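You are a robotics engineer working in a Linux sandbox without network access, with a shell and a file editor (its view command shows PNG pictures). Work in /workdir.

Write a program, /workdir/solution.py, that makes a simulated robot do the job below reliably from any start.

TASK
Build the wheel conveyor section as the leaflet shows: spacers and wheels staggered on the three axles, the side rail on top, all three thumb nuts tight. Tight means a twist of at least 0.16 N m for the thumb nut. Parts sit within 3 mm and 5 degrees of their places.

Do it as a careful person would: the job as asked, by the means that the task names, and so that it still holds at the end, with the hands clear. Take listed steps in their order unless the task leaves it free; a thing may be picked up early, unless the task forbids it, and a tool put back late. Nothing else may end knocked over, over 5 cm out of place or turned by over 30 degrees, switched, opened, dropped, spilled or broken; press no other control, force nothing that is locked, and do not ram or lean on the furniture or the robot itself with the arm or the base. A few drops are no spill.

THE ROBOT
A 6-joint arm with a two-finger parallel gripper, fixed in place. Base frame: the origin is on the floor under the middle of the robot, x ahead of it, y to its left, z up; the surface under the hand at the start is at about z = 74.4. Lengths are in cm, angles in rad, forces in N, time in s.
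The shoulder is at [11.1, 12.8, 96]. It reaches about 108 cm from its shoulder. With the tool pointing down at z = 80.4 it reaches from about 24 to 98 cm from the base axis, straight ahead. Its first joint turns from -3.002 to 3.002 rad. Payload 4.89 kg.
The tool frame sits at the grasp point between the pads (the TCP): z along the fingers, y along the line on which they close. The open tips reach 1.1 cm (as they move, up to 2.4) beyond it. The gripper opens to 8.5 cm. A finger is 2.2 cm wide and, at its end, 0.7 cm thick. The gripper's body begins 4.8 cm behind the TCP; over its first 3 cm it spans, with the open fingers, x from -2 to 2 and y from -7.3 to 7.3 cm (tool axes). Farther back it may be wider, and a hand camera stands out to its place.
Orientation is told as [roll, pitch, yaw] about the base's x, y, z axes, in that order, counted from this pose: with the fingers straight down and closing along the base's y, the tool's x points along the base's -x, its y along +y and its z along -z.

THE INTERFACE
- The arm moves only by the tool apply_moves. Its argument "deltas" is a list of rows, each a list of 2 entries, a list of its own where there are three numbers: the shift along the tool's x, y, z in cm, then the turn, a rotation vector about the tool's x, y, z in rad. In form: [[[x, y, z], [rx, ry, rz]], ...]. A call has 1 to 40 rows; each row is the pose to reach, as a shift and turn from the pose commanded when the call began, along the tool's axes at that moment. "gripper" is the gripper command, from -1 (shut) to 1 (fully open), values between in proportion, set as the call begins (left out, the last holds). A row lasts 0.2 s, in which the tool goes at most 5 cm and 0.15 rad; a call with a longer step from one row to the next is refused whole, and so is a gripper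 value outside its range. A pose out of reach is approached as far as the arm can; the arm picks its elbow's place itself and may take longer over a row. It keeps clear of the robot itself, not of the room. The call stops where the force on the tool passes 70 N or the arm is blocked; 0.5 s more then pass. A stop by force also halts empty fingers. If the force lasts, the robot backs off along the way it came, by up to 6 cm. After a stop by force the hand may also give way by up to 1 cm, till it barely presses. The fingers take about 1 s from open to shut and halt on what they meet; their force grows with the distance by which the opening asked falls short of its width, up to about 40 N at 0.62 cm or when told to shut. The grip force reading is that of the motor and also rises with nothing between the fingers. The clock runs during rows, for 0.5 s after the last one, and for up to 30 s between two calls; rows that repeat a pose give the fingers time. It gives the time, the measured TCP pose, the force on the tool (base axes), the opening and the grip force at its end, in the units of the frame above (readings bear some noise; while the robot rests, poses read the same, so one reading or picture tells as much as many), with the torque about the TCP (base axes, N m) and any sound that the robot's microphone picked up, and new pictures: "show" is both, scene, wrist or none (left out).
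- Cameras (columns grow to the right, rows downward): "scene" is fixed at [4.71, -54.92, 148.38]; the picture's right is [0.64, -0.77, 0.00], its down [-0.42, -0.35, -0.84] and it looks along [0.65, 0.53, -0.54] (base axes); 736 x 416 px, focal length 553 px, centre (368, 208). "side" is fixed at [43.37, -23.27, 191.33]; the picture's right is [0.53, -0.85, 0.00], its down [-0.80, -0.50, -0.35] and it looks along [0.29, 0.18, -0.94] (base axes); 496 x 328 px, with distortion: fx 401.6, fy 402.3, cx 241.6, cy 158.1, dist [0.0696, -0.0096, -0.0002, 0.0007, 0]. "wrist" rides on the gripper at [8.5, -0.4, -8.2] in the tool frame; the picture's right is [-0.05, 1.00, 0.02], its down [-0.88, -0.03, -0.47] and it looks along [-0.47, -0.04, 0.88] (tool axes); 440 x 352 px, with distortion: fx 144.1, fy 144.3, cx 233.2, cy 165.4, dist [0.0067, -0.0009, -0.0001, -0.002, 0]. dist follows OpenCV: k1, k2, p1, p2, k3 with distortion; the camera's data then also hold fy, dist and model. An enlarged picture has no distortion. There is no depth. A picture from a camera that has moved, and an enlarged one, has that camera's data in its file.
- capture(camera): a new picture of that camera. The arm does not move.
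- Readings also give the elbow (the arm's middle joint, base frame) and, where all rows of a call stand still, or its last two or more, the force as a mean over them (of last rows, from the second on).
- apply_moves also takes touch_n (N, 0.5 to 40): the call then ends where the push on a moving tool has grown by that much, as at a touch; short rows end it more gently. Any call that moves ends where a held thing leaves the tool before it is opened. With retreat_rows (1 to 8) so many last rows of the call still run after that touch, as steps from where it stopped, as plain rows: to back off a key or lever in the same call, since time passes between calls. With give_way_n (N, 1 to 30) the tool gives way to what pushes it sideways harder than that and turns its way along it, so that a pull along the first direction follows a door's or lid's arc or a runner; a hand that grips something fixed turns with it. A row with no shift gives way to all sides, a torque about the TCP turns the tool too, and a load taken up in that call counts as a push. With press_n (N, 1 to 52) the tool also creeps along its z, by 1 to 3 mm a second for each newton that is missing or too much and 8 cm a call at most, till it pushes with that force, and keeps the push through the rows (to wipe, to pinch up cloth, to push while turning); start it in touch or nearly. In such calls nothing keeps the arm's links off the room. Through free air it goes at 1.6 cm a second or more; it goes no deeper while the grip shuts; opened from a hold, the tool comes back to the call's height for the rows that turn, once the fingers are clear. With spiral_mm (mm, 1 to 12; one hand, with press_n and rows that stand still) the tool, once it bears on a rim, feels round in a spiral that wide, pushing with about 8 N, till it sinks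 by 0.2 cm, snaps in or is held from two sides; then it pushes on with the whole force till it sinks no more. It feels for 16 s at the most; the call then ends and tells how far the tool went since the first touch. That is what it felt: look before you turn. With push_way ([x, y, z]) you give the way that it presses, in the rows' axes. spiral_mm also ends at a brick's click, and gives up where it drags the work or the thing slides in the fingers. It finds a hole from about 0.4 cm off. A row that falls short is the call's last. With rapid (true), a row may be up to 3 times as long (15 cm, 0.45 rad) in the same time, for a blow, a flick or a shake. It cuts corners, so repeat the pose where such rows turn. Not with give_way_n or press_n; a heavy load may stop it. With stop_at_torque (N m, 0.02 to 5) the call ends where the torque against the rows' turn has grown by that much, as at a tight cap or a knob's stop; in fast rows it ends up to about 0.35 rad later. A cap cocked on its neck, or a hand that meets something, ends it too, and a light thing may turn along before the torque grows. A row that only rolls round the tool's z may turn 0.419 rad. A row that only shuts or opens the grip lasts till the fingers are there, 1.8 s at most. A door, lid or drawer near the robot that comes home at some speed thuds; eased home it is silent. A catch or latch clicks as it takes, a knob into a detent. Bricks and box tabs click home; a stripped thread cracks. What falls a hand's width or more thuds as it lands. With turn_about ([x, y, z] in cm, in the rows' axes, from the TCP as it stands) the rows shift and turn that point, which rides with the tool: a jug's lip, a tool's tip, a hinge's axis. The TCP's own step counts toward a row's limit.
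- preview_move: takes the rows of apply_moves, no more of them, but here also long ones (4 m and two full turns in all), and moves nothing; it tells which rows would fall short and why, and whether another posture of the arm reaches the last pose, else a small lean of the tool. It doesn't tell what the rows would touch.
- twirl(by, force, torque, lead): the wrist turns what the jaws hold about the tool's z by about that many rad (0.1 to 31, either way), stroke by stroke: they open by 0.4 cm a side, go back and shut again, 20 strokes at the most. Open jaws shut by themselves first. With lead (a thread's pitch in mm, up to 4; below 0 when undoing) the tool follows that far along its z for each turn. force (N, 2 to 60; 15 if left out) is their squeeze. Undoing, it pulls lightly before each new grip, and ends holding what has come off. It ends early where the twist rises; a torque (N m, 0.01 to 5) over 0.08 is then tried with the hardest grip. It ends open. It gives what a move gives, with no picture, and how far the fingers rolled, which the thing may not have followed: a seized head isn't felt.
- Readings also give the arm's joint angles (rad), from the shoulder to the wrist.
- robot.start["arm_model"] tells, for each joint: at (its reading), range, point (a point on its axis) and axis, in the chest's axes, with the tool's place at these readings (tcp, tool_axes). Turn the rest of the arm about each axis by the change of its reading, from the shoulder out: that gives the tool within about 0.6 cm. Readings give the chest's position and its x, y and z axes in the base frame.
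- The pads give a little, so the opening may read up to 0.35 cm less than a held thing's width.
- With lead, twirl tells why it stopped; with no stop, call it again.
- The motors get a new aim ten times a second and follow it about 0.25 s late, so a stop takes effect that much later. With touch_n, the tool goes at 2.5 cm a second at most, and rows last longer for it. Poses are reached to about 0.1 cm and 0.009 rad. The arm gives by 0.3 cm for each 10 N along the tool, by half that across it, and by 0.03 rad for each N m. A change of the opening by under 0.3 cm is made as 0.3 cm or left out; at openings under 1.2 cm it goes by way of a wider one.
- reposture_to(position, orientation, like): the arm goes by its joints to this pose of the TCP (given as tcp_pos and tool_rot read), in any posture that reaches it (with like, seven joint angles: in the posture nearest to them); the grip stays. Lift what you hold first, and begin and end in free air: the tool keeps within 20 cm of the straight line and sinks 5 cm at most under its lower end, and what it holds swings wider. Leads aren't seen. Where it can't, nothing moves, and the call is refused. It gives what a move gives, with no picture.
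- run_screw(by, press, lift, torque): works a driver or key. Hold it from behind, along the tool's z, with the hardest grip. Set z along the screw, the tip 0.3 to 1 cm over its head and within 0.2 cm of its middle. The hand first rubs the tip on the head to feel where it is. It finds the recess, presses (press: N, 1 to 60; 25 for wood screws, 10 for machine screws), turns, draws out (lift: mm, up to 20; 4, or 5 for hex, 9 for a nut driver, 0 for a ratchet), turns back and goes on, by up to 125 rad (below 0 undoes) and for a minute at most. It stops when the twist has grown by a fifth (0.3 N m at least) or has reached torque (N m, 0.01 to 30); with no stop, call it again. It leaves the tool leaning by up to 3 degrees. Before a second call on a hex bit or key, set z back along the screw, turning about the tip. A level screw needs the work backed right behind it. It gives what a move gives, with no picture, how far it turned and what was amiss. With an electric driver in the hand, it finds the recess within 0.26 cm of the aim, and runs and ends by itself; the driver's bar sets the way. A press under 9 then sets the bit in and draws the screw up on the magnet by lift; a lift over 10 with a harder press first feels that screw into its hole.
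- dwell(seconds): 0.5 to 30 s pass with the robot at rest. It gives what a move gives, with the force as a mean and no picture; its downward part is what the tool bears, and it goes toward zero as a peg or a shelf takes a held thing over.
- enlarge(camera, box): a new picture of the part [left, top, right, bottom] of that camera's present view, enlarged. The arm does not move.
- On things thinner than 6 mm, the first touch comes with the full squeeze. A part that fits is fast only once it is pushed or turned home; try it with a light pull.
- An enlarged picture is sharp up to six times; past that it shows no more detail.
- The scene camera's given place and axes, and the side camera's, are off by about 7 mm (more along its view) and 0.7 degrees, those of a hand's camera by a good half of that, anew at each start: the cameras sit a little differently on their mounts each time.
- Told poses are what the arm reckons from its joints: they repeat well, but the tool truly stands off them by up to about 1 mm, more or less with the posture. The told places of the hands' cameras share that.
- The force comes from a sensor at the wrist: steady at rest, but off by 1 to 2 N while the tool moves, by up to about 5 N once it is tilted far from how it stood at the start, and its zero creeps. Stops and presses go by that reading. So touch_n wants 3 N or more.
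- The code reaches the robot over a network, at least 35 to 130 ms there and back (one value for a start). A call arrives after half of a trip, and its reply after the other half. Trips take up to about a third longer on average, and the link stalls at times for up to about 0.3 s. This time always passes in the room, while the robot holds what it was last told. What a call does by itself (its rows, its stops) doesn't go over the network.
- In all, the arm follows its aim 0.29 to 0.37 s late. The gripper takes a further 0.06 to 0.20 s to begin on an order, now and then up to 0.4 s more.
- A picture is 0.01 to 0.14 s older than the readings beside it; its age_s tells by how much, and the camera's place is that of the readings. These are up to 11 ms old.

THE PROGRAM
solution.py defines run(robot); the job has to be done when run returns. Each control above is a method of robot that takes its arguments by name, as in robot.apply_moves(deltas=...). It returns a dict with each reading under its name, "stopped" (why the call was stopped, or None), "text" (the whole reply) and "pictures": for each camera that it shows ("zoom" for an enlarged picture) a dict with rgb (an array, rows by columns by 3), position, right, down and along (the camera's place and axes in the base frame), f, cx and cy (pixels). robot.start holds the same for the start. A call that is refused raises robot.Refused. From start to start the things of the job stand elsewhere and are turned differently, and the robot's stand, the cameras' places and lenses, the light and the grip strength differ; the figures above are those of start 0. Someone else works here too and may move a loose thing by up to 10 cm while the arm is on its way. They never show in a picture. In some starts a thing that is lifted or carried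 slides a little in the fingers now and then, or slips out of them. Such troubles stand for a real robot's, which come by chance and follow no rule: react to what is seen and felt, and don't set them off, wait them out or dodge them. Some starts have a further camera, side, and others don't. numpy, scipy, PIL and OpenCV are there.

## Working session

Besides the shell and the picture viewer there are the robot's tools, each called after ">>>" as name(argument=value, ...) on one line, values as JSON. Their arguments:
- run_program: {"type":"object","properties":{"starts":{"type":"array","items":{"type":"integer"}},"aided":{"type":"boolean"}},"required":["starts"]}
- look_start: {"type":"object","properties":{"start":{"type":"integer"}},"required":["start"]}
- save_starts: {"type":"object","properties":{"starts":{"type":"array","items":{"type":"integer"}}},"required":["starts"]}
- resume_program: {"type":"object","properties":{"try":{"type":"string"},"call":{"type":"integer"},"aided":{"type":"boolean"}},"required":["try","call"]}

Start 0 reads:
time_s: 0.0
tcp_pos: [51.74, -3.64, 116.02]
tool_rot: [0.0, 0.0, 0.0]
ft_force: [0.0, 0.0, 0.0]
moment: [0.0, 0.0, 0.0]
width: 8.5
finger_force: 0.0
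joint angles: [-0.375, -0.124, 0.0, 1.642, 1.518, 1.571, -0.375]
elbow: [1.4, 2.6, 138.19]
chest position: [-0.01, -0.02, 95.98]
chest axes: [[1.0, 0.0, 0.0], [0.0, 1.0, 0.0], [0.0, 0.0, 1.0]]
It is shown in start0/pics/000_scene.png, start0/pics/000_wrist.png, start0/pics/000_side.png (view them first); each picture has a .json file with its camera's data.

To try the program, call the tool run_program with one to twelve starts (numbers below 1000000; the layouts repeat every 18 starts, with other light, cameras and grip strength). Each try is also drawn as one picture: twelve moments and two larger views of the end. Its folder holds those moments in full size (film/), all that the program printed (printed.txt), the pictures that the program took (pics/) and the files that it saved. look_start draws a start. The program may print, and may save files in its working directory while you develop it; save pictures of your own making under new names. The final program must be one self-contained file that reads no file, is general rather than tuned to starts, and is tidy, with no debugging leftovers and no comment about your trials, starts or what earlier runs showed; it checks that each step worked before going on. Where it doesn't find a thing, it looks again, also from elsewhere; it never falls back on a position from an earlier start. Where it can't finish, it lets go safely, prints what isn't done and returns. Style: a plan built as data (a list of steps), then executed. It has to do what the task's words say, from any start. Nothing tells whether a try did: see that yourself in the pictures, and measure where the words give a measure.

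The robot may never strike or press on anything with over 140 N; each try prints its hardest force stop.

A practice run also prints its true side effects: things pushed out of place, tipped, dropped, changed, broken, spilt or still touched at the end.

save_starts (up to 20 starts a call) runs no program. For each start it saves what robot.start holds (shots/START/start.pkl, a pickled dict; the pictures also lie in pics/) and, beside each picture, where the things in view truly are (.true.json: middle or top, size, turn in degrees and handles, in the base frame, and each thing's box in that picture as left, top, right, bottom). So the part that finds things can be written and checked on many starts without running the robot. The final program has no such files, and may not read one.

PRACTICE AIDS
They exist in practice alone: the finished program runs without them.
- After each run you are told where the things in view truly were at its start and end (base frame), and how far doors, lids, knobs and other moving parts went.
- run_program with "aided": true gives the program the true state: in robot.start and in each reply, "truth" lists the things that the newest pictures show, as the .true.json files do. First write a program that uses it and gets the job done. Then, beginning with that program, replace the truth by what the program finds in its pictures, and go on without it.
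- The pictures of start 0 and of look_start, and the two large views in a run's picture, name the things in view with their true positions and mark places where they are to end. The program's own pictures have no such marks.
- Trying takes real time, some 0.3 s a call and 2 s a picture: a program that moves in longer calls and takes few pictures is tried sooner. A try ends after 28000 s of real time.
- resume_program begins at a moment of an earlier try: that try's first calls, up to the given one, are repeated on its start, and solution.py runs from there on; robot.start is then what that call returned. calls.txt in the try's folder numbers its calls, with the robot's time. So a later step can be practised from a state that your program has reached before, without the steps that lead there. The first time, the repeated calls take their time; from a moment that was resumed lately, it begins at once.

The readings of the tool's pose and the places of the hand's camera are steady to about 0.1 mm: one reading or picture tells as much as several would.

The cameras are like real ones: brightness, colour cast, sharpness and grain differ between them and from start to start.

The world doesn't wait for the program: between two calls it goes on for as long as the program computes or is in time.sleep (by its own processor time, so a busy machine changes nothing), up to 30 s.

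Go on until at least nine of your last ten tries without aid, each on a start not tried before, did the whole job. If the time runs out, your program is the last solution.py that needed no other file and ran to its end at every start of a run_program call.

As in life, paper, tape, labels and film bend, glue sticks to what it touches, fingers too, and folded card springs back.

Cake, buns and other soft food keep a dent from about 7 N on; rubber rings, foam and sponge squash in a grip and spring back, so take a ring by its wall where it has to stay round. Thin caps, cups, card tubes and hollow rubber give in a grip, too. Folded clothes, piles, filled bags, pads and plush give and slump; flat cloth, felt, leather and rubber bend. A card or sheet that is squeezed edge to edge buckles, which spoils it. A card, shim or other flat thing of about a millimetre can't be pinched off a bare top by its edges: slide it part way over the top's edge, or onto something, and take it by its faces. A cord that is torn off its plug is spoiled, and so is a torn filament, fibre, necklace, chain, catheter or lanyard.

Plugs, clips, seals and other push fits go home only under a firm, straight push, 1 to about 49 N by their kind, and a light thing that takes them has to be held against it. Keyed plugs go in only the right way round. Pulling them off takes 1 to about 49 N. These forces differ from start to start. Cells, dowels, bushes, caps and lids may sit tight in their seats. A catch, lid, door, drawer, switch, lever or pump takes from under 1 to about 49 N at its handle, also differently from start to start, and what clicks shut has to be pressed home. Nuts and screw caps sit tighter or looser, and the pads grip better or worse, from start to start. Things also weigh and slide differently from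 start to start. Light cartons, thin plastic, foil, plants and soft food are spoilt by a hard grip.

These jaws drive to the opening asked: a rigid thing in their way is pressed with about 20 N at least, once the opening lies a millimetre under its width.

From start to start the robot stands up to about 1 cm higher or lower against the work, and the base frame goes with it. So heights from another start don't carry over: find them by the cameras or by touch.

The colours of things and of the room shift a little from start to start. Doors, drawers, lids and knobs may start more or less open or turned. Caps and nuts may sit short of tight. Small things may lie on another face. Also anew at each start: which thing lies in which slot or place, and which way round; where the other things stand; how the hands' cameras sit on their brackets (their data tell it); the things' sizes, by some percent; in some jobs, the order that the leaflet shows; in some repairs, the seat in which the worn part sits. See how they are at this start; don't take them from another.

```bash
cd /workdir && ls -laR . | head -50 && cat start0/pics/*.json; nproc; free -g; python3 -c "import cv2, numpy, scipy; print(cv2.__version__, numpy.__version__, scipy.__version__)"
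```

```text
.:
total 16
drwxr-xr-x  4 agent agent 4096 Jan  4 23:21 .
drwxr-xr-x 22 root  root  4096 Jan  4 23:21 ..
drwxr-xr-x  2 agent agent 4096 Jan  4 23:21 pics
drwxr-xr-x  3 agent agent 4096 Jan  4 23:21 start0

./pics:
total 8
drwxr-xr-x 2 agent agent 4096 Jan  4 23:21 .
drwxr-xr-x 4 agent agent 4096 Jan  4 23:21 ..

./start0:
total 12
drwxr-xr-x 3 agent agent 4096 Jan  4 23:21 .
drwxr-xr-x 4 agent agent 4096 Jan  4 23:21 ..
drwxr-xr-x 2 agent agent 4096 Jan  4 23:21 pics

./start0/pics:
total 908
drwxr-xr-x 2 agent agent   4096 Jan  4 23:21 .
drwxr-xr-x 3 agent agent   4096 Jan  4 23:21 ..
-rw-r--r-- 1 agent agent    196 Jan  1  1970 000_scene.json
-rw-r--r-- 1 agent agent 425970 Jan  1  1970 000_scene.png
-rw-r--r-- 1 agent agent    275 Jan  1  1970 000_side.json
-rw-r--r-- 1 agent agent 272612 Jan  1  1970 000_side.png
-rw-r--r-- 1 agent agent    277 Jan  1  1970 000_wrist.json
-rw-r--r-- 1 agent agent 206316 Jan  1  1970 000_wrist.png
{"position": [4.71, -54.92, 148.38], "right": [0.6373, -0.7706, 0.0], "down": [-0.4194, -0.3469, -0.8389], "along": [0.6464, 0.5347, -0.5443], "f": 553.3, "cx": 368.0, "cy": 208.0, "age_s": 0.026}{"position": [43.37, -23.27, 191.33], "right": [0.5296, -0.8482, 0.0], "down": [-0.7959, -0.497, -0.3458], "along": [0.2933, 0.1831, -0.9383], "f": 401.6, "cx": 241.6, "cy": 158.1, "fy": 402.3, "dist": [0.0696, -0.0096, -0.0002, 0.0007, 0], "model": "radial", "age_s": 0.022}{"position": [43.27, -4.14, 124.17], "right": [0.0492, 0.9986, -0.0178], "down": [0.8836, -0.0351, 0.4669], "along": [0.4656, -0.0386, -0.8841], "f": 144.1, "cx": 233.2, "cy": 165.4, "fy": 144.3, "dist": [0.0067, -0.0009, -0.0001, -0.002, 0], "model": "radial", "age_s": 0.049}2
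               total        used        free      shared  buff/cache   available
Mem:               3           0           3           0           0           3
Swap:              0           0           0
4.12.0 2.3.5 1.16.1
```

View /workdir/start0/pics/000_scene.png

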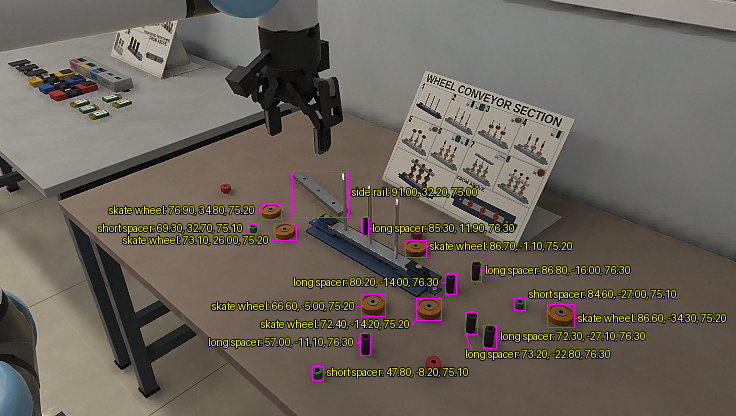

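View /workdir/start0/pics/000_wrist.png

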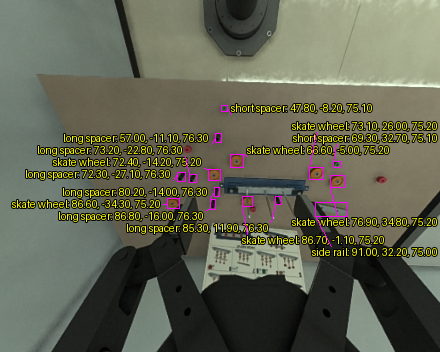

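View /workdir/start0/pics/000_side.png

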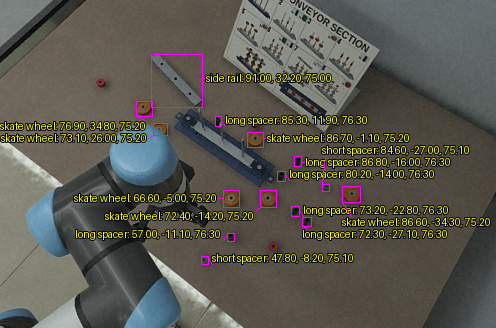

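>>> save_starts(starts=[0,1,2,3,4,5,6,7,8,9,10,11,12,13,14,15,16,17])

```text
shots/0: start.pkl, pics/000_scene.true.json, pics/000_wrist.true.json, pics/000_side.true.json
shots/1: start.pkl, pics/000_scene.true.json, pics/000_wrist.true.json, pics/000_side.true.json
shots/2: start.pkl, pics/000_scene.true.json, pics/000_wrist.true.json, pics/000_side.true.json
shots/3: start.pkl, pics/000_scene.true.json, pics/000_wrist.true.json, pics/000_side.true.json
shots/4: start.pkl, pics/000_scene.true.json, pics/000_wrist.true.json, pics/000_side.true.json
shots/5: start.pkl, pics/000_scene.true.json, pics/000_wrist.true.json, pics/000_side.true.json
shots/6: start.pkl, pics/000_scene.true.json, pics/000_wrist.true.json, pics/000_side.true.json
shots/7: start.pkl, pics/000_scene.true.json, pics/000_wrist.true.json, pics/000_side.true.json
shots/8: start.pkl, pics/000_scene.true.json, pics/000_wrist.true.json, pics/000_side.true.json
shots/9: start.pkl, pics/000_scene.true.json, pics/000_wrist.true.json, pics/000_side.true.json
shots/10: start.pkl, pics/000_scene.true.json, pics/000_wrist.true.json, pics/000_side.true.json
shots/11: start.pkl, pics/000_scene.true.json, pics/000_wrist.true.json, pics/000_side.true.json
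shots/12: start.pkl, pics/000_scene.true.json, pics/000_wrist.true.json, pics/000_side.true.json
shots/13: start.pkl, pics/000_scene.true.json, pics/000_wrist.true.json, pics/000_side.true.json
shots/14: start.pkl, pics/000_scene.true.json, pics/000_wrist.true.json, pics/000_side.true.json
shots/15: start.pkl, pics/000_scene.true.json, pics/000_wrist.true.json, pics/000_side.true.json
shots/16: start.pkl, pics/000_scene.true.json, pics/000_wrist.true.json, pics/000_side.true.json
shots/17: start.pkl, pics/000_scene.true.json, pics/000_wrist.true.json, pics/000_side.true.json
```

```bash
cd /workdir && ls -R shots/0 && cat shots/0/pics/000_scene.true.json | python3 -c "
import json,sys
d=json.load(sys.stdin)
print(type(d))
if isinstance(d,dict):
  for k,v in d.items():
    print(k)
    if isinstance(v,list):
      for t in v: print('  ',t)
    else: print('  ',v)
else:
  for t in d: print(t)
"; python3 -c "
import pickle
d=pickle.load(open('shots/0/start.pkl','rb'))
for k,v in d.items():
  if k=='pictures':
    for c,p in v.items(): print(c,{kk:(vv if kk!='rgb' else vv.shape) for kk,vv in p.items()})
  else: print(k,repr(v))
"
```

```text
shots/0:
pics
start.pkl

shots/0/pics:
000_scene.json
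000_scene.png
000_scene.true.json
000_side.json
000_side.png
000_side.true.json
000_wrist.json
000_wrist.png
000_wrist.true.json
<class 'dict'>
time_s
   0.0
things
   {'name': 'short spacer', 'centre': [47.8, -8.2, 75.1], 'size': [1.8, 1.8, 1.4], 'yaw': -64.0, 'tilt': 0, 'foot_top_z': [74.4, 75.8], 'box': [312, 366, 323, 380]}
   {'name': 'skate wheel', 'centre': [72.4, -14.2, 75.2], 'size': [4.7, 4.7, 1.6], 'yaw': 131.0, 'tilt': 0, 'foot_top_z': [74.4, 76.0], 'box': [416, 298, 441, 320]}
   {'name': 'long spacer', 'centre': [80.2, -14.0, 76.3], 'size': [1.8, 1.8, 3.7], 'yaw': 65.0, 'tilt': 0, 'foot_top_z': [74.4, 78.1], 'box': [445, 274, 456, 294]}
   {'name': 'skate wheel', 'centre': [66.6, -5.0, 75.2], 'size': [4.7, 4.7, 1.6], 'yaw': -138.0, 'tilt': 0, 'foot_top_z': [74.4, 76.0], 'box': [361, 294, 385, 316]}
   {'name': 'long spacer', 'centre': [86.8, -16.0, 76.3], 'size': [1.8, 1.8, 3.7], 'yaw': 146.0, 'tilt': 0, 'foot_top_z': [74.4, 78.1], 'box': [471, 261, 481, 281]}
   {'name': 'long spacer', 'centre': [73.2, -22.8, 76.3], 'size': [1.8, 1.8, 3.7], 'yaw': 98.0, 'tilt': 0, 'foot_top_z': [74.4, 78.1], 'box': [465, 312, 477, 334]}
   {'name': 'skate wheel', 'centre': [76.9, 34.8, 75.2], 'size': [4.7, 4.7, 1.6], 'yaw': -94.0, 'tilt': 0, 'foot_top_z': [74.4, 76.0], 'box': [261, 204, 281, 219]}
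   {'name': 'long spacer', 'centre': [85.3, 11.9, 76.3], 'size': [1.8, 1.8, 3.7], 'yaw': -8.0, 'tilt': 0, 'foot_top_z': [74.4, 78.1], 'box': [362, 217, 368, 235]}
   {'name': 'skate wheel', 'centre': [86.6, -34.3, 75.2], 'size': [4.7, 4.7, 1.6], 'yaw': -83.0, 'tilt': 0, 'foot_top_z': [74.4, 76.0], 'box': [547, 304, 574, 327]}
   {'name': 'short spacer', 'centre': [84.6, -27.0, 75.1], 'size': [1.8, 1.8, 1.4], 'yaw': -67.0, 'tilt': 0, 'foot_top_z': [74.4, 75.8], 'box': [514, 298, 525, 310]}
   {'name': 'short spacer', 'centre': [69.3, 32.7, 75.1], 'size': [1.8, 1.8, 1.4], 'yaw': -163.0, 'tilt': 0, 'foot_top_z': [74.4, 75.8], 'box': [249, 224, 257, 233]}
   {'name': 'skate wheel', 'centre': [73.1, 26.0, 75.2], 'size': [4.7, 4.7, 1.6], 'yaw': -108.0, 'tilt': 0, 'foot_top_z': [74.4, 76.0], 'box': [275, 223, 296, 240]}
   {'name': 'long spacer', 'centre': [72.3, -27.1, 76.3], 'size': [1.8, 1.8, 3.7], 'yaw': 175.0, 'tilt': 0, 'foot_top_z': [74.4, 78.1], 'box': [483, 325, 496, 348]}
   {'name': 'skate wheel', 'centre': [86.7, -1.1, 75.2], 'size': [4.7, 4.7, 1.6], 'yaw': 71.0, 'tilt': 0, 'foot_top_z': [74.4, 76.0], 'box': [405, 240, 426, 257]}
   {'name': 'long spacer', 'centre': [57.0, -11.1, 76.3], 'size': [1.8, 1.8, 3.7], 'yaw': 59.0, 'tilt': 0, 'foot_top_z': [74.4, 78.1], 'box': [360, 333, 370, 355]}
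   {'name': 'side rail', 'centre': [91.0, 32.2, 75.0], 'size': [23.5, 2.9, 1.2], 'yaw': 74.0, 'tilt': 0, 'foot_top_z': [74.4, 75.6], 'box': [292, 171, 348, 217]}
stopped None
text 'time_s: 0.0\ntcp_pos: [51.74, -3.64, 116.02]\ntool_rot: [0.0, 0.0, 0.0]\nft_force: [0.0, 0.0, 0.0]\nmoment: [0.0, 0.0, 0.0]\nwidth: 8.5\nfinger_force: 0.0\njoint angles: [-0.375, -0.124, 0.0, 1.642, 1.518, 1.571, -0.375]\nelbow: [1.4, 2.6, 138.19]\nchest position: [-0.01, -0.02, 95.98]\nchest axes: [[1.0, 0.0, 0.0], [0.0, 1.0, 0.0], [0.0, 0.0, 1.0]]'
time_s 0.0
tcp_pos [51.74, -3.64, 116.02]
tool_rot [0.0, 0.0, 0.0]
ft_force [0.0, 0.0, 0.0]
moment [0.0, 0.0, 0.0]
width 8.5
finger_force 0.0
joint angles [-0.375, -0.124, 0.0, 1.642, 1.518, 1.571, -0.375]
elbow [1.4, 2.6, 138.19]
chest position [-0.01, -0.02, 95.98]
chest axes [[1.0, 0.0, 0.0], [0.0, 1.0, 0.0], [0.0, 0.0, 1.0]]
scene {'position': array([  4.71, -54.92, 148.38]), 'right': array([ 0.6373, -0.7706,  0.    ]), 'down': array([-0.4194, -0.3469, -0.8389]), 'along': array([ 0.6464,  0.5347, -0.5443]), 'f': 553.3, 'cx': 368.0, 'cy': 208.0, 'age_s': 0.026, 'rgb': (416, 736, 3)}
wrist {'position': array([ 43.27,  -4.14, 124.17]), 'right': array([ 0.0492,  0.9986, -0.0178]), 'down': array([ 0.8836, -0.0351,  0.4669]), 'along': array([ 0.4656, -0.0386, -0.8841]), 'f': 144.1, 'cx': 233.2, 'cy': 165.4, 'fy': 144.3, 'dist': array([ 0.0067, -0.0009, -0.0001, -0.002 ,  0.    ]), 'model': 'radial', 'age_s': 0.049, 'rgb': (352, 440, 3)}
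side {'position': array([ 43.37, -23.27, 191.33]), 'right': array([ 0.5296, -0.8482,  0.    ]), 'down': array([-0.7959, -0.497 , -0.3458]), 'along': array([ 0.2933,  0.1831, -0.9383]), 'f': 401.6, 'cx': 241.6, 'cy': 158.1, 'fy': 402.3, 'dist': array([ 0.0696, -0.0096, -0.0002,  0.0007,  0.    ]), 'model': 'radial', 'age_s': 0.022, 'rgb': (328, 496, 3)}
arm_model {'at': [-0.37542, -0.12409, 0.0, 1.64305, 1.51931, 1.5708, -0.37542], 'range': [[-2.96706, 2.96706], [-1.65806, 1.95477], [0.0, 0.0], [0.03491, 2.86234], [-1.15192, 4.76475], [-2.96706, 2.96706], [-3.05433, 3.05433]], 'point': [[6.0, 0.0, 0.0], [11.06, 12.84, 0.0], [11.06, 12.84, 0.0], [1.36, 2.58, 42.17], [37.78, -11.77, 44.21], [42.44, 0.04, 44.21], [51.74, -3.63, 34.21]], 'axis': [[0.0, 0.0, 1.0], [0.3667, 0.9303, 0.0], [0.0, 0.0, 0.0], [0.3667, 0.9303, 0.0], [-0.3667, -0.9303, 0.0], [-0.9303, 0.3667, -0.0003], [0.0003, -0.0001, -1.0]], 'slides': [False, False, False, False, False, False, False], 'tcp': [51.75, -3.63, 20.0], 'tool_axes': [[-1.0, 0.0, -0.0003], [0.0, 1.0, -0.0001], [0.0003, -0.0001, -1.0]]}
```

```bash
cd /workdir && mkdir -p dev && cat > dev/summ.py <<'E'
import json,pickle,glob,collections,numpy as np
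for s in range(18):
    d=pickle.load(open(f'shots/{s}/start.pkl','rb'))
    th={}
    for f in glob.glob(f'shots/{s}/pics/*.true.json'):
        j=json.load(open(f))
        for t in j['things']: th[(t['name'],tuple(t['centre']))]=t
        ex=[k for k in j if k not in('time_s','things')]
        if ex: print(ex)
    c=collections.Counter(k[0] for k in th)
    sz={t['name']:t['size'] for t in th.values()}
    P=np.array([t['centre'] for t in th.values()])
    print(s,d['tcp_pos'],d['tool_rot'],list(d['pictures']),dict(c))
    print('    ',sz,P.min(0),P.max(0),'rmax',np.hypot(P[:,0],P[:,1]).max().round(1),set(t['tilt'] for t in th.values()), min(t['foot_top_z'][0] for t in th.values()))
    for c,p in d['pictures'].items(): print('      ',c,p['position'],p['along'],p['f'],p['rgb'].shape)
E
python3 dev/summ.py
python3 - <<'E'
import pickle,numpy as np,cv2
for cam,n in(('scene',3),('side',3),('wrist',3)):
  ims=[]
  for s in range(18):
    d=pickle.load(open(f'/workdir/shots/{s}/start.pkl','rb'))
    im=d['pictures'][cam]['rgb'][...,::-1]
    ims.append(cv2.resize(im,(640,400)))
  for k in range(2):
    cv2.imwrite(f'/workdir/dev/m_{cam}{k}.png',np.vstack([np.hstack(ims[k*9+i*3:k*9+i*3+3]) for i in range(3)]))
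E
```

```text
0 [51.74, -3.64, 116.02] [0.0, 0.0, 0.0] ['scene', 'wrist', 'side'] {'short spacer': 3, 'skate wheel': 6, 'long spacer': 6, 'side rail': 1}
     {'short spacer': [1.8, 1.8, 1.4], 'skate wheel': [4.7, 4.7, 1.6], 'long spacer': [1.8, 1.8, 3.7], 'side rail': [23.5, 2.9, 1.2]} [ 47.8 -34.3  75. ] [91.  34.8 76.3] rmax 96.5 {0} 74.4
       scene [  4.71 -54.92 148.38] [ 0.6464  0.5347 -0.5443] 553.3 (416, 736, 3)
       wrist [ 43.27  -4.14 124.17] [ 0.4656 -0.0386 -0.8841] 144.1 (352, 440, 3)
       side [ 43.37 -23.27 191.33] [ 0.2933  0.1831 -0.9383] 401.6 (328, 496, 3)
1 [45.16, 20.92, 116.96] [0.001, 0.0, 0.002] ['scene', 'wrist', 'side'] {'short spacer': 3, 'skate wheel': 6, 'long spacer': 6, 'side rail': 1}
     {'short spacer': [1.9, 1.9, 1.5], 'skate wheel': [5.1, 5.1, 1.7], 'long spacer': [1.9, 1.9, 4.0], 'side rail': [25.4, 3.2, 1.3]} [ 41.4 -43.2  74. ] [82.2 42.1 75.4] rmax 92.4 {0} 73.3
       scene [ 13.94 -67.65 156.12] [ 0.4733  0.5551 -0.684 ] 418.7 (416, 736, 3)
       wrist [ 37.33  20.54 124.4 ] [ 0.4041  0.0155 -0.9146] 152.8 (352, 440, 3)
       side [ 14.75 -30.65 221.5 ] [ 0.3123  0.1229 -0.942 ] 423.5 (328, 496, 3)
2 [52.22, 20.3, 117.61] [0.0, 0.0, 0.0] ['scene', 'wrist', 'side'] {'short spacer': 3, 'skate wheel': 6, 'long spacer': 6, 'side rail': 1}
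     {'short spacer': [1.8, 1.8, 1.4], 'skate wheel': [4.8, 4.8, 1.6], 'long spacer': [1.8, 1.8, 3.8], 'side rail': [24.2, 3.0, 1.2]} [ 0.7 24.7 74.9] [79.3 82.5 76.2] rmax 92.2 {0} 74.2
       scene [-23.31  38.37 176.14] [ 0.5149  0.1369 -0.8462] 434.2 (416, 736, 3)
       wrist [ 44.29  20.17 125.73] [ 0.3549  0.048  -0.9337] 194.9 (352, 440, 3)
       side [ 36.11  24.41 194.99] [-0.0126  0.265  -0.9642] 416.3 (328, 496, 3)
3 [54.93, -11.23, 109.49] [0.0, 0.0, 0.0] ['scene', 'wrist', 'side'] {'short spacer': 3, 'skate wheel': 6, 'long spacer': 6, 'side rail': 1}
     {'short spacer': [1.7, 1.7, 1.3], 'skate wheel': [4.5, 4.5, 1.5], 'long spacer': [1.7, 1.7, 3.6], 'side rail': [22.7, 2.8, 1.1]} [ 43.4 -68.3  74.3] [94.6 35.1 75.6] rmax 102.6 {0} 73.8
       scene [ 60.03  50.89 174.63] [ 0.034  -0.5182 -0.8546] 376.4 (416, 736, 3)
       wrist [ 47.34 -11.87 117.47] [ 0.4189 -0.0278 -0.9076] 153.2 (352, 440, 3)
       side [ 75.12 -23.2  199.12] [-0.0977  0.0395 -0.9944] 377.0 (328, 496, 3)
4 [42.07, 34.29, 117.24] [0.0, 0.0, 0.002] ['scene', 'wrist', 'side'] {'short spacer': 3, 'skate wheel': 6, 'long spacer': 6, 'side rail': 1}
     {'short spacer': [1.8, 1.8, 1.4], 'skate wheel': [4.7, 4.7, 1.6], 'long spacer': [1.8, 1.8, 3.7], 'side rail': [23.6, 2.9, 1.2]} [ 30.1 -47.4  74.2] [70.6 36.3 75.5] rmax 78.6 {0} 73.6
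       scene [ -0.28 -51.2  170.95] [ 0.5003  0.4459 -0.7422] 560.0 (416, 736, 3)
       wrist [ 34.08  34.07 125.36] [ 0.3953  0.0329 -0.9179] 185.3 (352, 440, 3)
       side [ 13.77  -3.25 229.2 ] [ 0.2737  0.0133 -0.9617] 442.0 (328, 496, 3)
5 [50.05, -22.57, 112.88] [-0.002, 0.0, 0.001] ['scene', 'wrist', 'side'] {'short spacer': 3, 'skate wheel': 6, 'long spacer': 6, 'side rail': 1}
     {'short spacer': [1.7, 1.7, 1.3], 'skate wheel': [4.6, 4.6, 1.5], 'long spacer': [1.7, 1.7, 3.6], 'side rail': [23.0, 2.9, 1.2]} [ 45.7 -66.4  74.3] [89.  27.2 75.5] rmax 96.6 {0} 73.7
       scene [  6.56  88.54 163.98] [ 0.4026 -0.7139 -0.5729] 571.5 (416, 736, 3)
       wrist [ 41.44 -22.61 121.11] [ 0.3689 -0.0236 -0.9292] 141.0 (352, 440, 3)
       side [ 47.68   6.02 195.25] [ 0.0977 -0.1777 -0.9792] 334.8 (328, 496, 3)
6 [55.63, 6.87, 119.54] [-0.002, 0.0, -0.002] ['scene', 'wrist', 'side'] {'short spacer': 3, 'skate wheel': 6, 'long spacer': 6, 'side rail': 1}
     {'short spacer': [1.7, 1.7, 1.3], 'skate wheel': [4.6, 4.6, 1.5], 'long spacer': [1.7, 1.7, 3.6], 'side rail': [22.8, 2.8, 1.1]} [ 57.3 -38.5  75.2] [91.7 36.7 76.5] rmax 94.5 {0} 74.7
       scene [ 51.84 -62.56 168.46] [ 0.1388  0.591  -0.7946] 452.0 (416, 736, 3)
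       wrist [ 47.39   7.05 127.24] [ 0.4413  0.0113 -0.8973] 159.3 (352, 440, 3)
       side [103.86  -6.26 185.38] [-0.3327  0.041  -0.9421] 372.6 (328, 496, 3)
7 [41.59, -35.96, 115.16] [0.0, 0.0, 0.0] ['scene', 'wrist', 'side'] {'short spacer': 3, 'skate wheel': 6, 'long spacer': 6, 'side rail': 1}
     {'short spacer': [1.7, 1.7, 1.3], 'skate wheel': [4.6, 4.6, 1.5], 'long spacer': [1.7, 1.7, 3.6], 'side rail': [22.8, 2.8, 1.1]} [ 42.3 -48.9  73.6] [72.9 32.8 74.8] rmax 82.7 {0} 73.0
       scene [ 50.61 -73.82 166.48] [-0.0038  0.562  -0.8271] 408.8 (416, 736, 3)
       wrist [ 33.52 -35.63 123.36] [ 0.3766  0.001  -0.9264] 147.1 (352, 440, 3)
       side [ 30.83   2.9  188.54] [ 0.2054 -0.1814 -0.9617] 360.7 (328, 496, 3)
8 [41.32, 16.28, 115.15] [0.0, 0.0, 0.0] ['scene', 'wrist', 'side'] {'short spacer': 3, 'skate wheel': 6, 'long spacer': 6, 'side rail': 1}
     {'short spacer': [1.9, 1.9, 1.5], 'skate wheel': [5.2, 5.2, 1.7], 'long spacer': [1.9, 1.9, 4.1], 'side rail': [26.0, 3.2, 1.3]} [-42.   39.8  74.8] [62.6 76.2 76.2] rmax 92.2 {0} 74.2
       scene [ 82.4   29.89 173.08] [-0.5398  0.191  -0.8198] 415.1 (416, 736, 3)
       wrist [ 33.08  16.4  123.38] [ 0.5041 -0.0343 -0.8629] 152.8 (352, 440, 3)
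       side [  4.06  44.8  204.05] [ 0.1281  0.0409 -0.9909] 253.6 (328, 496, 3)
9 [10.26, 43.8, 112.16] [0.0, 0.002, 0.0] ['scene', 'wrist', 'side'] {'short spacer': 3, 'skate wheel': 6, 'long spacer': 6, 'side rail': 1}
     {'short spacer': [1.8, 1.8, 1.4], 'skate wheel': [4.8, 4.8, 1.6], 'long spacer': [1.8, 1.8, 3.8], 'side rail': [24.0, 3.0, 1.2]} [34.5  3.8 73.6] [84.1 84.  74.9] rmax 95.2 {0} 73.0
       scene [ 57.25 -28.81 172.78] [-0.077   0.5388 -0.8389] 429.9 (416, 736, 3)
       wrist [  2.32  43.24 120.5 ] [ 4.642e-01 -4.000e-04 -8.857e-01] 148.0 (352, 440, 3)
       side [ 24.47  37.48 192.82] [ 0.2853 -0.0638 -0.9563] 398.0 (328, 496, 3)
10 [43.56, -16.68, 110.52] [0.0, 0.0, 0.002] ['scene', 'wrist', 'side'] {'short spacer': 3, 'skate wheel': 6, 'long spacer': 6, 'side rail': 1}
     {'short spacer': [1.7, 1.7, 1.3], 'skate wheel': [4.6, 4.6, 1.5], 'long spacer': [1.7, 1.7, 3.6], 'side rail': [23.0, 2.9, 1.2]} [ 29.5 -13.1  74.7] [73.5 77.8 76. ] rmax 94.3 {0} 74.1
       scene [ -1.89 104.9  147.71] [ 0.4468 -0.6689 -0.5941] 432.7 (416, 736, 3)
       wrist [ 35.7  -16.77 118.53] [ 0.4368  0.0138 -0.8995] 159.9 (352, 440, 3)
       side [ 16.11  15.87 193.93] [ 0.2912  0.1129 -0.95  ] 450.9 (328, 496, 3)
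11 [41.79, -15.15, 112.0] [-0.002, 0.0, 0.002] ['scene', 'wrist', 'side'] {'short spacer': 3, 'skate wheel': 6, 'long spacer': 6, 'side rail': 1}
     {'short spacer': [1.9, 1.9, 1.5], 'skate wheel': [5.1, 5.1, 1.7], 'long spacer': [1.9, 1.9, 4.0], 'side rail': [25.3, 3.2, 1.3]} [  0.  -87.7  73.8] [ 74.3 -14.9  75.1] rmax 90.4 {0} 73.1
       scene [-35.34 -62.22 159.16] [ 0.6742  0.0955 -0.7323] 429.8 (416, 736, 3)
       wrist [ 34.22 -15.45 119.93] [ 0.4404 -0.0203 -0.8976] 173.6 (352, 440, 3)
       side [ 22.09 -22.38 192.79] [ 0.1773 -0.2045 -0.9627] 410.5 (328, 496, 3)
12 [50.91, -5.09, 118.87] [0.0, 0.002, 0.0] ['scene', 'wrist', 'side'] {'short spacer': 3, 'skate wheel': 6, 'long spacer': 6, 'side rail': 1}
     {'short spacer': [1.7, 1.7, 1.3], 'skate wheel': [4.5, 4.5, 1.5], 'long spacer': [1.7, 1.7, 3.6], 'side rail': [22.5, 2.8, 1.1]} [ 7.3  0.4 75. ] [79.1 73.2 76.2] rmax 87.4 {0} 74.4
       scene [-34.61  58.82 159.9 ] [ 0.6943 -0.1722 -0.6988] 420.8 (416, 736, 3)
       wrist [ 42.9   -4.83 126.81] [ 0.4606 -0.0589 -0.8857] 138.7 (352, 440, 3)
       side [  9.87  13.43 190.82] [ 0.3535  0.123  -0.9273] 418.5 (328, 496, 3)
13 [44.96, 13.71, 120.5] [-0.002, 0.002, 0.002] ['scene', 'wrist', 'side'] {'short spacer': 3, 'skate wheel': 6, 'long spacer': 6, 'side rail': 1}
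     {'short spacer': [1.9, 1.9, 1.5], 'skate wheel': [5.1, 5.1, 1.7], 'long spacer': [1.9, 1.9, 4.1], 'side rail': [25.7, 3.2, 1.3]} [18.7  7.8 75.3] [88.1 78.6 76.7] rmax 93.8 {0} 74.6
       scene [ 51.73 -28.59 209.67] [ 0.0178  0.5012 -0.8652] 571.5 (416, 736, 3)
       wrist [ 36.54  13.32 128.77] [ 0.3733  0.0656 -0.9254] 147.0 (352, 440, 3)
       side [ 41.17  47.46 200.94] [ 0.0505  0.0357 -0.9981] 437.6 (328, 496, 3)
14 [39.12, 35.26, 115.66] [0.0, 0.0, 0.0] ['scene', 'wrist', 'side'] {'short spacer': 3, 'skate wheel': 6, 'long spacer': 6, 'side rail': 1}
     {'short spacer': [1.9, 1.9, 1.5], 'skate wheel': [5.1, 5.1, 1.7], 'long spacer': [1.9, 1.9, 4.0], 'side rail': [25.5, 3.2, 1.3]} [17.6 -8.2 75.1] [82.9 65.1 76.4] rmax 88.1 {0} 74.4
       scene [ 44.3  -32.48 173.66] [-0.0038  0.5309 -0.8475] 461.5 (416, 736, 3)
       wrist [ 31.35  35.41 123.82] [ 0.4989 -0.064  -0.8643] 149.9 (352, 440, 3)
       side [ 60.54  38.76 228.66] [-0.1068 -0.0598 -0.9925] 433.3 (328, 496, 3)
15 [35.67, 37.73, 120.49] [0.0, 0.0, 0.0] ['scene', 'wrist', 'side'] {'short spacer': 3, 'skate wheel': 6, 'long spacer': 6, 'side rail': 1}
     {'short spacer': [1.9, 1.9, 1.5], 'skate wheel': [5.0, 5.0, 1.7], 'long spacer': [1.9, 1.9, 4.0], 'side rail': [25.2, 3.1, 1.3]} [-2.3  7.7 74.4] [72.6 90.5 75.8] rmax 92.4 {0} 73.8
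       scene [-36.71  57.7  172.53] [ 0.5925 -0.0471 -0.8042] 439.6 (416, 736, 3)
       wrist [ 27.79  37.4  128.19] [ 0.5024  0.0382 -0.8638] 161.9 (352, 440, 3)
       side [ 68.64  63.11 191.17] [-0.2909 -0.1147 -0.9499] 393.6 (328, 496, 3)
16 [46.4, -36.01, 111.46] [0.0, 0.0, 0.0] ['scene', 'wrist', 'side'] {'short spacer': 3, 'skate wheel': 6, 'long spacer': 6, 'side rail': 1}
     {'short spacer': [1.8, 1.8, 1.4], 'skate wheel': [4.9, 4.9, 1.6], 'long spacer': [1.8, 1.8, 3.9], 'side rail': [24.7, 3.1, 1.2]} [ 22.5 -17.8  74.4] [98.9 50.3 75.7] rmax 99.4 {0} 73.7
       scene [ 84.   -47.83 176.55] [-0.1246  0.5139 -0.8488] 487.7 (416, 736, 3)
       wrist [ 38.27 -35.73 119.87] [ 0.3646  0.0172 -0.931 ] 158.0 (352, 440, 3)
       side [ 38.18  -1.91 193.6 ] [ 0.2637  0.0963 -0.9598] 371.6 (328, 496, 3)
17 [-3.99, 47.25, 115.91] [0.0, 0.0, 0.0] ['scene', 'wrist', 'side'] {'short spacer': 3, 'skate wheel': 6, 'long spacer': 6, 'side rail': 1}
     {'short spacer': [1.7, 1.7, 1.3], 'skate wheel': [4.6, 4.6, 1.5], 'long spacer': [1.7, 1.7, 3.7], 'side rail': [23.1, 2.9, 1.2]} [-26.2  43.6  73.6] [66.7 93.8 74.9] rmax 101.6 {0} 73.0
       scene [ 85.54  34.27 171.17] [-0.5595  0.2189 -0.7994] 437.7 (416, 736, 3)
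       wrist [-12.21  47.13 123.69] [ 0.4068 -0.0257 -0.9131] 184.7 (352, 440, 3)
       side [  2.84  40.24 196.37] [ 0.1927  0.1234 -0.9735] 389.6 (328, 496, 3)
```

View /workdir/dev/m_scene0.png

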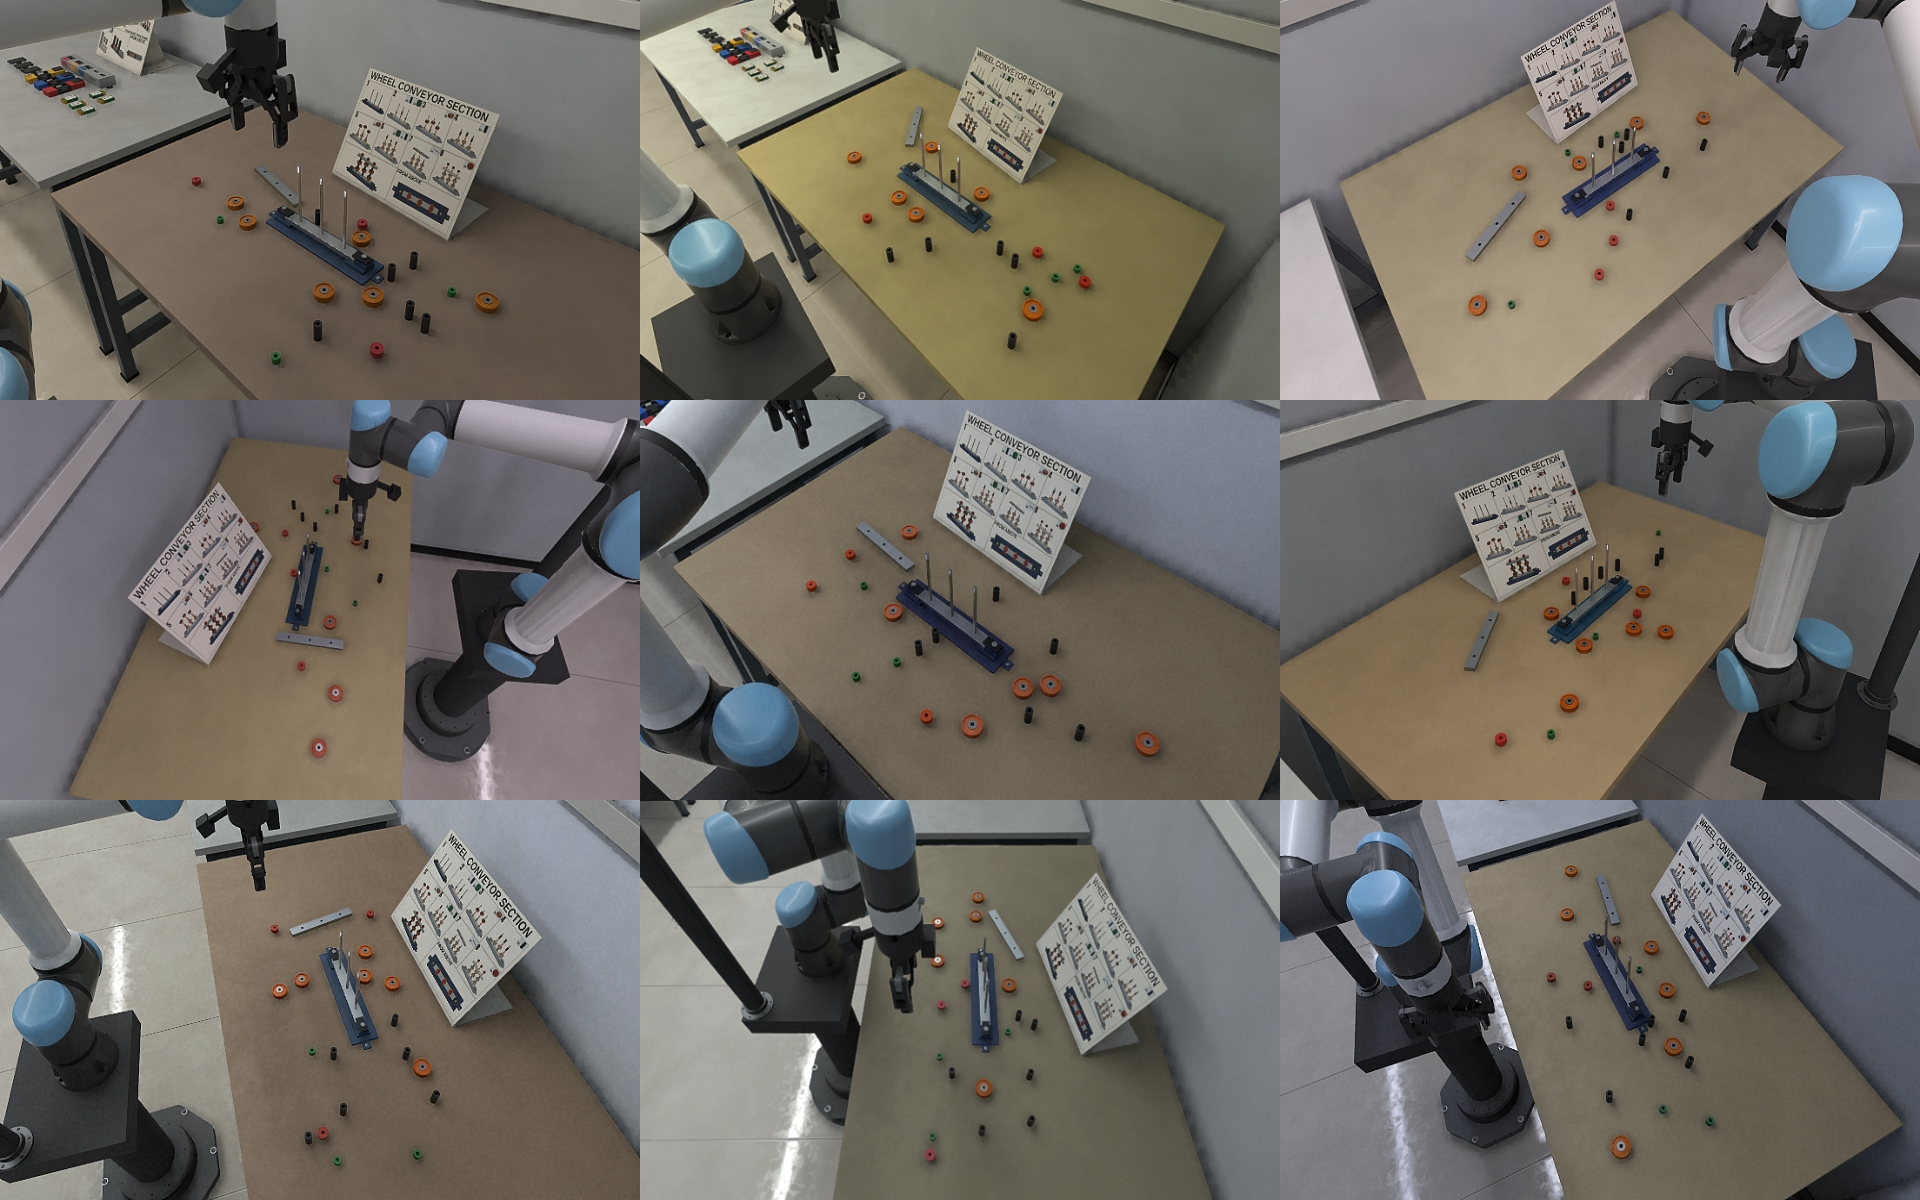

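```bash
cd /workdir && cat > solution.py <<'E'
import numpy as np, time, os, pickle
def run(robot):
    print(os.getcwd())
    print(robot.start.get('truth'))
    t=time.time()
    r=robot.enlarge(camera='scene',box=[375,60,585,255])
    print(time.time()-t, r.keys(), r['text'], {k:(v if k!='rgb' else v.shape) for k,v in r['pictures']['zoom'].items()})
    r=robot.enlarge(camera='scene',box=[290,160,450,320])
    print(time.time()-t, r['text'], {k:(v if k!='rgb' else v.shape) for k,v in r['pictures']['zoom'].items()})
    r=robot.enlarge(camera='wrist',box=[0,0,440,352])
    print(time.time()-t, r['text'], {k:(v if k!='rgb' else v.shape) for k,v in r['pictures']['zoom'].items()})
    r=robot.enlarge(camera='wrist',box=[200,140,320,230])
    print(time.time()-t, r['text'], {k:(v if k!='rgb' else v.shape) for k,v in r['pictures']['zoom'].items()})
    r=robot.enlarge(camera='wrist',box=[220,150,260,190])
    print(time.time()-t, r['text'], {k:(v if k!='rgb' else v.shape) for k,v in r['pictures']['zoom'].items()})
    print(r.get('truth'))
    print(dir(robot))
E
```

```text
(no output)
```

>>> run_program(starts=[0], aided=true)

```text
start 0: the program ran to its end; ended at 0 s after 5 calls; force stops 0; side effects: none; picture: runs/002_start0/film.png
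truly, at the start (base frame, cm): short spacer middle [47.8, -8.2, 75.1], turned -64.0 degrees; skate wheel middle [72.4, -14.2, 75.2], turned 131.0 degrees; long spacer middle [80.2, -14.0, 76.3], turned 65.0 degrees; skate wheel middle [66.6, -5.0, 75.2], turned -138.0 degrees; long spacer middle [86.8, -16.0, 76.3], turned 146.0 degrees; long spacer middle [73.2, -22.8, 76.3], turned 98.0 degrees; skate wheel middle [76.9, 34.8, 75.2], turned -94.0 degrees; long spacer middle [85.3, 11.9, 76.3], turned -8.0 degrees; skate wheel middle [86.6, -34.3, 75.2], turned -83.0 degrees; short spacer middle [84.6, -27.0, 75.1], turned -67.0 degrees; short spacer middle [69.3, 32.7, 75.1], turned -163.0 degrees; skate wheel middle [73.1, 26.0, 75.2], turned -108.0 degrees; long spacer middle [72.3, -27.1, 76.3], turned 175.0 degrees; skate wheel middle [86.7, -1.1, 75.2], turned 71.0 degrees; long spacer middle [57.0, -11.1, 76.3], turned 59.0 degrees; side rail middle [91.0, 32.2, 75.0], turned 74.0 degrees
truly, at the end (base frame, cm): short spacer middle [47.8, -8.2, 75.1], turned -64.0 degrees; skate wheel middle [72.4, -14.2, 75.2], turned 131.0 degrees; long spacer middle [80.2, -14.0, 76.3], turned 65.0 degrees; skate wheel middle [66.6, -5.0, 75.2], turned -138.0 degrees; long spacer middle [86.8, -16.0, 76.3], turned 146.0 degrees; long spacer middle [73.2, -22.8, 76.3], turned 98.0 degrees; skate wheel middle [76.9, 34.8, 75.2], turned -94.0 degrees; long spacer middle [85.3, 11.9, 76.3], turned -8.0 degrees; skate wheel middle [86.6, -34.3, 75.2], turned -83.0 degrees; short spacer middle [84.6, -27.0, 75.1], turned -67.0 degrees; short spacer middle [69.3, 32.7, 75.1], turned -163.0 degrees; skate wheel middle [73.1, 26.0, 75.2], turned -108.0 degrees; long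 spacer middle [72.3, -27.1, 76.3], turned 175.0 degrees; skate wheel middle [86.7, -1.1, 75.2], turned 71.0 degrees; long spacer middle [57.0, -11.1, 76.3], turned 59.0 degrees; side rail middle [91.0, 32.2, 75.0], turned 74.0 degrees
74.4, 75.8]}, {'name': 'skate wheel', 'centre': [72.4, -14.2, 75.2], 'size': [4.7, 4.7, 1.6], 'yaw': 131.0, 'tilt': 0, 'foot_top_z': [74.4, 76.0]}, {'name': 'long spacer', 'centre': [80.2, -14.0, 76.3], 'size': [1.8, 1.8, 3.7], 'yaw': 65.0, 'tilt': 0, 'foot_top_z': [74.4, 78.1]}, {'name': 'skate wheel', 'centre': [66.6, -5.0, 75.2], 'size': [4.7, 4.7, 1.6], 'yaw': -138.0, 'tilt': 0, 'foot_top_z': [74.4, 76.0]}, {'name': 'long spacer', 'centre': [86.8, -16.0, 76.3], 'size': [1.8, 1.8, 3.7], 'yaw': 146.0, 'tilt': 0, 'foot_top_z': [74.4, 78.1]}, {'name': 'long spacer', 'centre': [73.2, -22.8, 76.3], 'size': [1.8, 1.8, 3.7], 'yaw': 98.0, 'tilt': 0, 'foot_top_z': [74.4, 78.1]}, {'name': 'skate wheel', 'centre': [76.9, 34.8, 75.2], 'size': [4.7, 4.7, 1.6], 'yaw': -94.0, 'tilt': 0, 'foot_top_z': [74.4, 76.0]}, {'name': 'long spacer', 'centre': [85.3, 11.9, 76.3], 'size': [1.8, 1.8, 3.7], 'yaw': -8.0, 'tilt': 0, 'foot_top_z': [74.4, 78.1]}, {'name': 'skate wheel', 'centre': [86.6, -34.3, 75.2], 'size': [4.7, 4.7, 1.6], 'yaw': -83.0, 'tilt': 0, 'foot_top_z': [74.4, 76.0]}, {'name': 'short spacer', 'centre': [84.6, -27.0, 75.1], 'size': [1.8, 1.8, 1.4], 'yaw': -67.0, 'tilt': 0, 'foot_top_z': [74.4, 75.8]}, {'name': 'short spacer', 'centre': [69.3, 32.7, 75.1], 'size': [1.8, 1.8, 1.4], 'yaw': -163.0, 'tilt': 0, 'foot_top_z': [74.4, 75.8]}, {'name': 'skate wheel', 'centre': [73.1, 26.0, 75.2], 'size': [4.7, 4.7, 1.6], 'yaw': -108.0, 'tilt': 0, 'foot_top_z': [74.4, 76.0]}, {'name': 'long spacer', 'centre': [72.3, -27.1, 76.3], 'size': [1.8, 1.8, 3.7],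 'yaw': 175.0, 'tilt': 0, 'foot_top_z': [74.4, 78.1]}, {'name': 'skate wheel', 'centre': [86.7, -1.1, 75.2], 'size': [4.7, 4.7, 1.6], 'yaw': 71.0, 'tilt': 0, 'foot_top_z': [74.4, 76.0]}, {'name': 'long spacer', 'centre': [57.0, -11.1, 76.3], 'size': [1.8, 1.8, 3.7], 'yaw': 59.0, 'tilt': 0, 'foot_top_z': [74.4, 78.1]}, {'name': 'side rail', 'centre': [91.0, 32.2, 75.0], 'size': [23.5, 2.9, 1.2], 'yaw': 74.0, 'tilt': 0, 'foot_top_z': [74.4, 75.6]}]
['Refused', '__class__', '__copy__', '__deepcopy__', '__delattr__', '__dict__', '__dir__', '__doc__', '__eq__', '__firstlineno__', '__format__', '__ge__', '__getattr__', '__getattribute__', '__getstate__', '__gt__', '__hash__', '__init__', '__init_subclass__', '__le__', '__lt__', '__module__', '__ne__', '__new__', '__reduce__', '__reduce_ex__', '__repr__', '__setattr__', '__sizeof__', '__static_attributes__', '__str__', '__subclasshook__', '__weakref__', '_answer', '_n', 'start']
```

```bash
cd /workdir && ls -R runs/002_start0; grep -v "short spacer" runs/002_start0/printed.txt | cut -c1-900; cat runs/002_start0/calls.txt
```

```text
runs/002_start0:
calls.txt
film
film.png
pics
printed.txt
solution.py

runs/002_start0/film:
00_0s.png
01_0s.png
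02_0s.png
03_0s.png
04_0s.png
05_0s.png
06_0s.png
07_0s.png
08_0s.png
09_0s.png
10_0s.png
11_0s.png

runs/002_start0/pics:
000_scene.json
000_scene.png
000_side.json
000_side.png
000_wrist.json
000_wrist.png
001_zoom.json
001_zoom.png
002_zoom.json
002_zoom.png
003_zoom.json
003_zoom.png
004_zoom.json
004_zoom.png
005_zoom.json
005_zoom.png
/workdir/runs/002_start0
0.4030885696411133 dict_keys(['stopped', 'text', '2.13 times; it has an f, cx and cy of its own', 'truth', 'pictures']) 2.13 times; it has an f, cx and cy of its own {'position': array([  4.71, -54.92, 148.38]), 'right': array([ 0.6373, -0.7706,  0.    ]), 'down': array([-0.4194, -0.3469, -0.8389]), 'along': array([ 0.6464,  0.5347, -0.5443]), 'f': 1180.4, 'cx': 129.1, 'cy': 315.7, 'age_s': 0.02, 'rgb': (416, 736, 3)}
0.7838687896728516 2.60 times; it has an f, cx and cy of its own {'position': array([  4.71, -54.92, 148.38]), 'right': array([ 0.6373, -0.7706,  0.    ]), 'down': array([-0.4194, -0.3469, -0.8389]), 'along': array([ 0.6464,  0.5347, -0.5443]), 'f': 1438.7, 'cx': 362.8, 'cy': 124.8, 'age_s': 0.033, 'rgb': (416, 736, 3)}
1.0453457832336426 1.00 times; it has an f, cx and cy of its own {'position': array([ 43.28,  -4.13, 124.17]), 'right': array([ 0.0492,  0.9986, -0.0177]), 'down': array([ 0.8834, -0.0352,  0.4671]), 'along': array([ 0.4658, -0.0386, -0.884 ]), 'f': 144.8, 'cx': 230.9, 'cy': 164.7, 'age_s': 0.036, 'rgb': (351, 440, 3)}
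1.3117799758911133 3.67 times; it has an f, cx and cy of its own {'position': array([ 43.28,  -4.13, 124.17]), 'right': array([ 0.0492,  0.9986, -0.0177]), 'down': array([ 0.8835, -0.0352,  0.4671]), 'along': array([ 0.4658, -0.0386, -0.8841]), 'f': 528.3, 'cx': 121.3, 'cy': 103.5, 'age_s': 0.05, 'rgb': (351, 440, 3)}
1.5571668148040771 8.77 times; it has an f, cx and cy of its own {'position': array([ 43.28,  -4.13, 124.16]), 'right': array([ 0.0492,  0.9986, -0.0177]), 'down': array([ 0.8835, -0.0352,  0.467 ]), 'along': array([ 0.4657, -0.0386, -0.8841]), 'f': 1264.3, 'cx': 160.1, 'cy': 135.2, 'age_s': 0.03, 'rgb': (351, 440, 3)}
['Refused', '__class__', '__copy__', '__deepcopy__', '__delattr__', '__dict__', '__dir__', '__doc__', '__eq__', '__firstlineno__', '__format__', '__ge__', '__getattr__', '__getattribute__', '__getstate__', '__gt__', '__hash__', '__init__', '__init_subclass__', '__le__', '__lt__', '__module__', '__ne__', '__new__', '__reduce__', '__reduce_ex__', '__repr__', '__setattr__', '__sizeof__', '__static_attributes__', '__str__', '__subclasshook__', '__weakref__', '_answer', '_n', 'start']
1 0.1 s enlarge
2 0.1 s enlarge
3 0.2 s enlarge
4 0.3 s enlarge
5 0.4 s enlarge
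```

```bash
cd /workdir && python3 - <<'E'
import cv2
a=cv2.imread('runs/002_start0/pics/001_zoom.png')
cv2.imwrite('dev/v.png',cv2.resize(a[:,120:620],None,fx=2.5,fy=2.5,interpolation=cv2.INTER_CUBIC))
E
```

```text
(no output)
```

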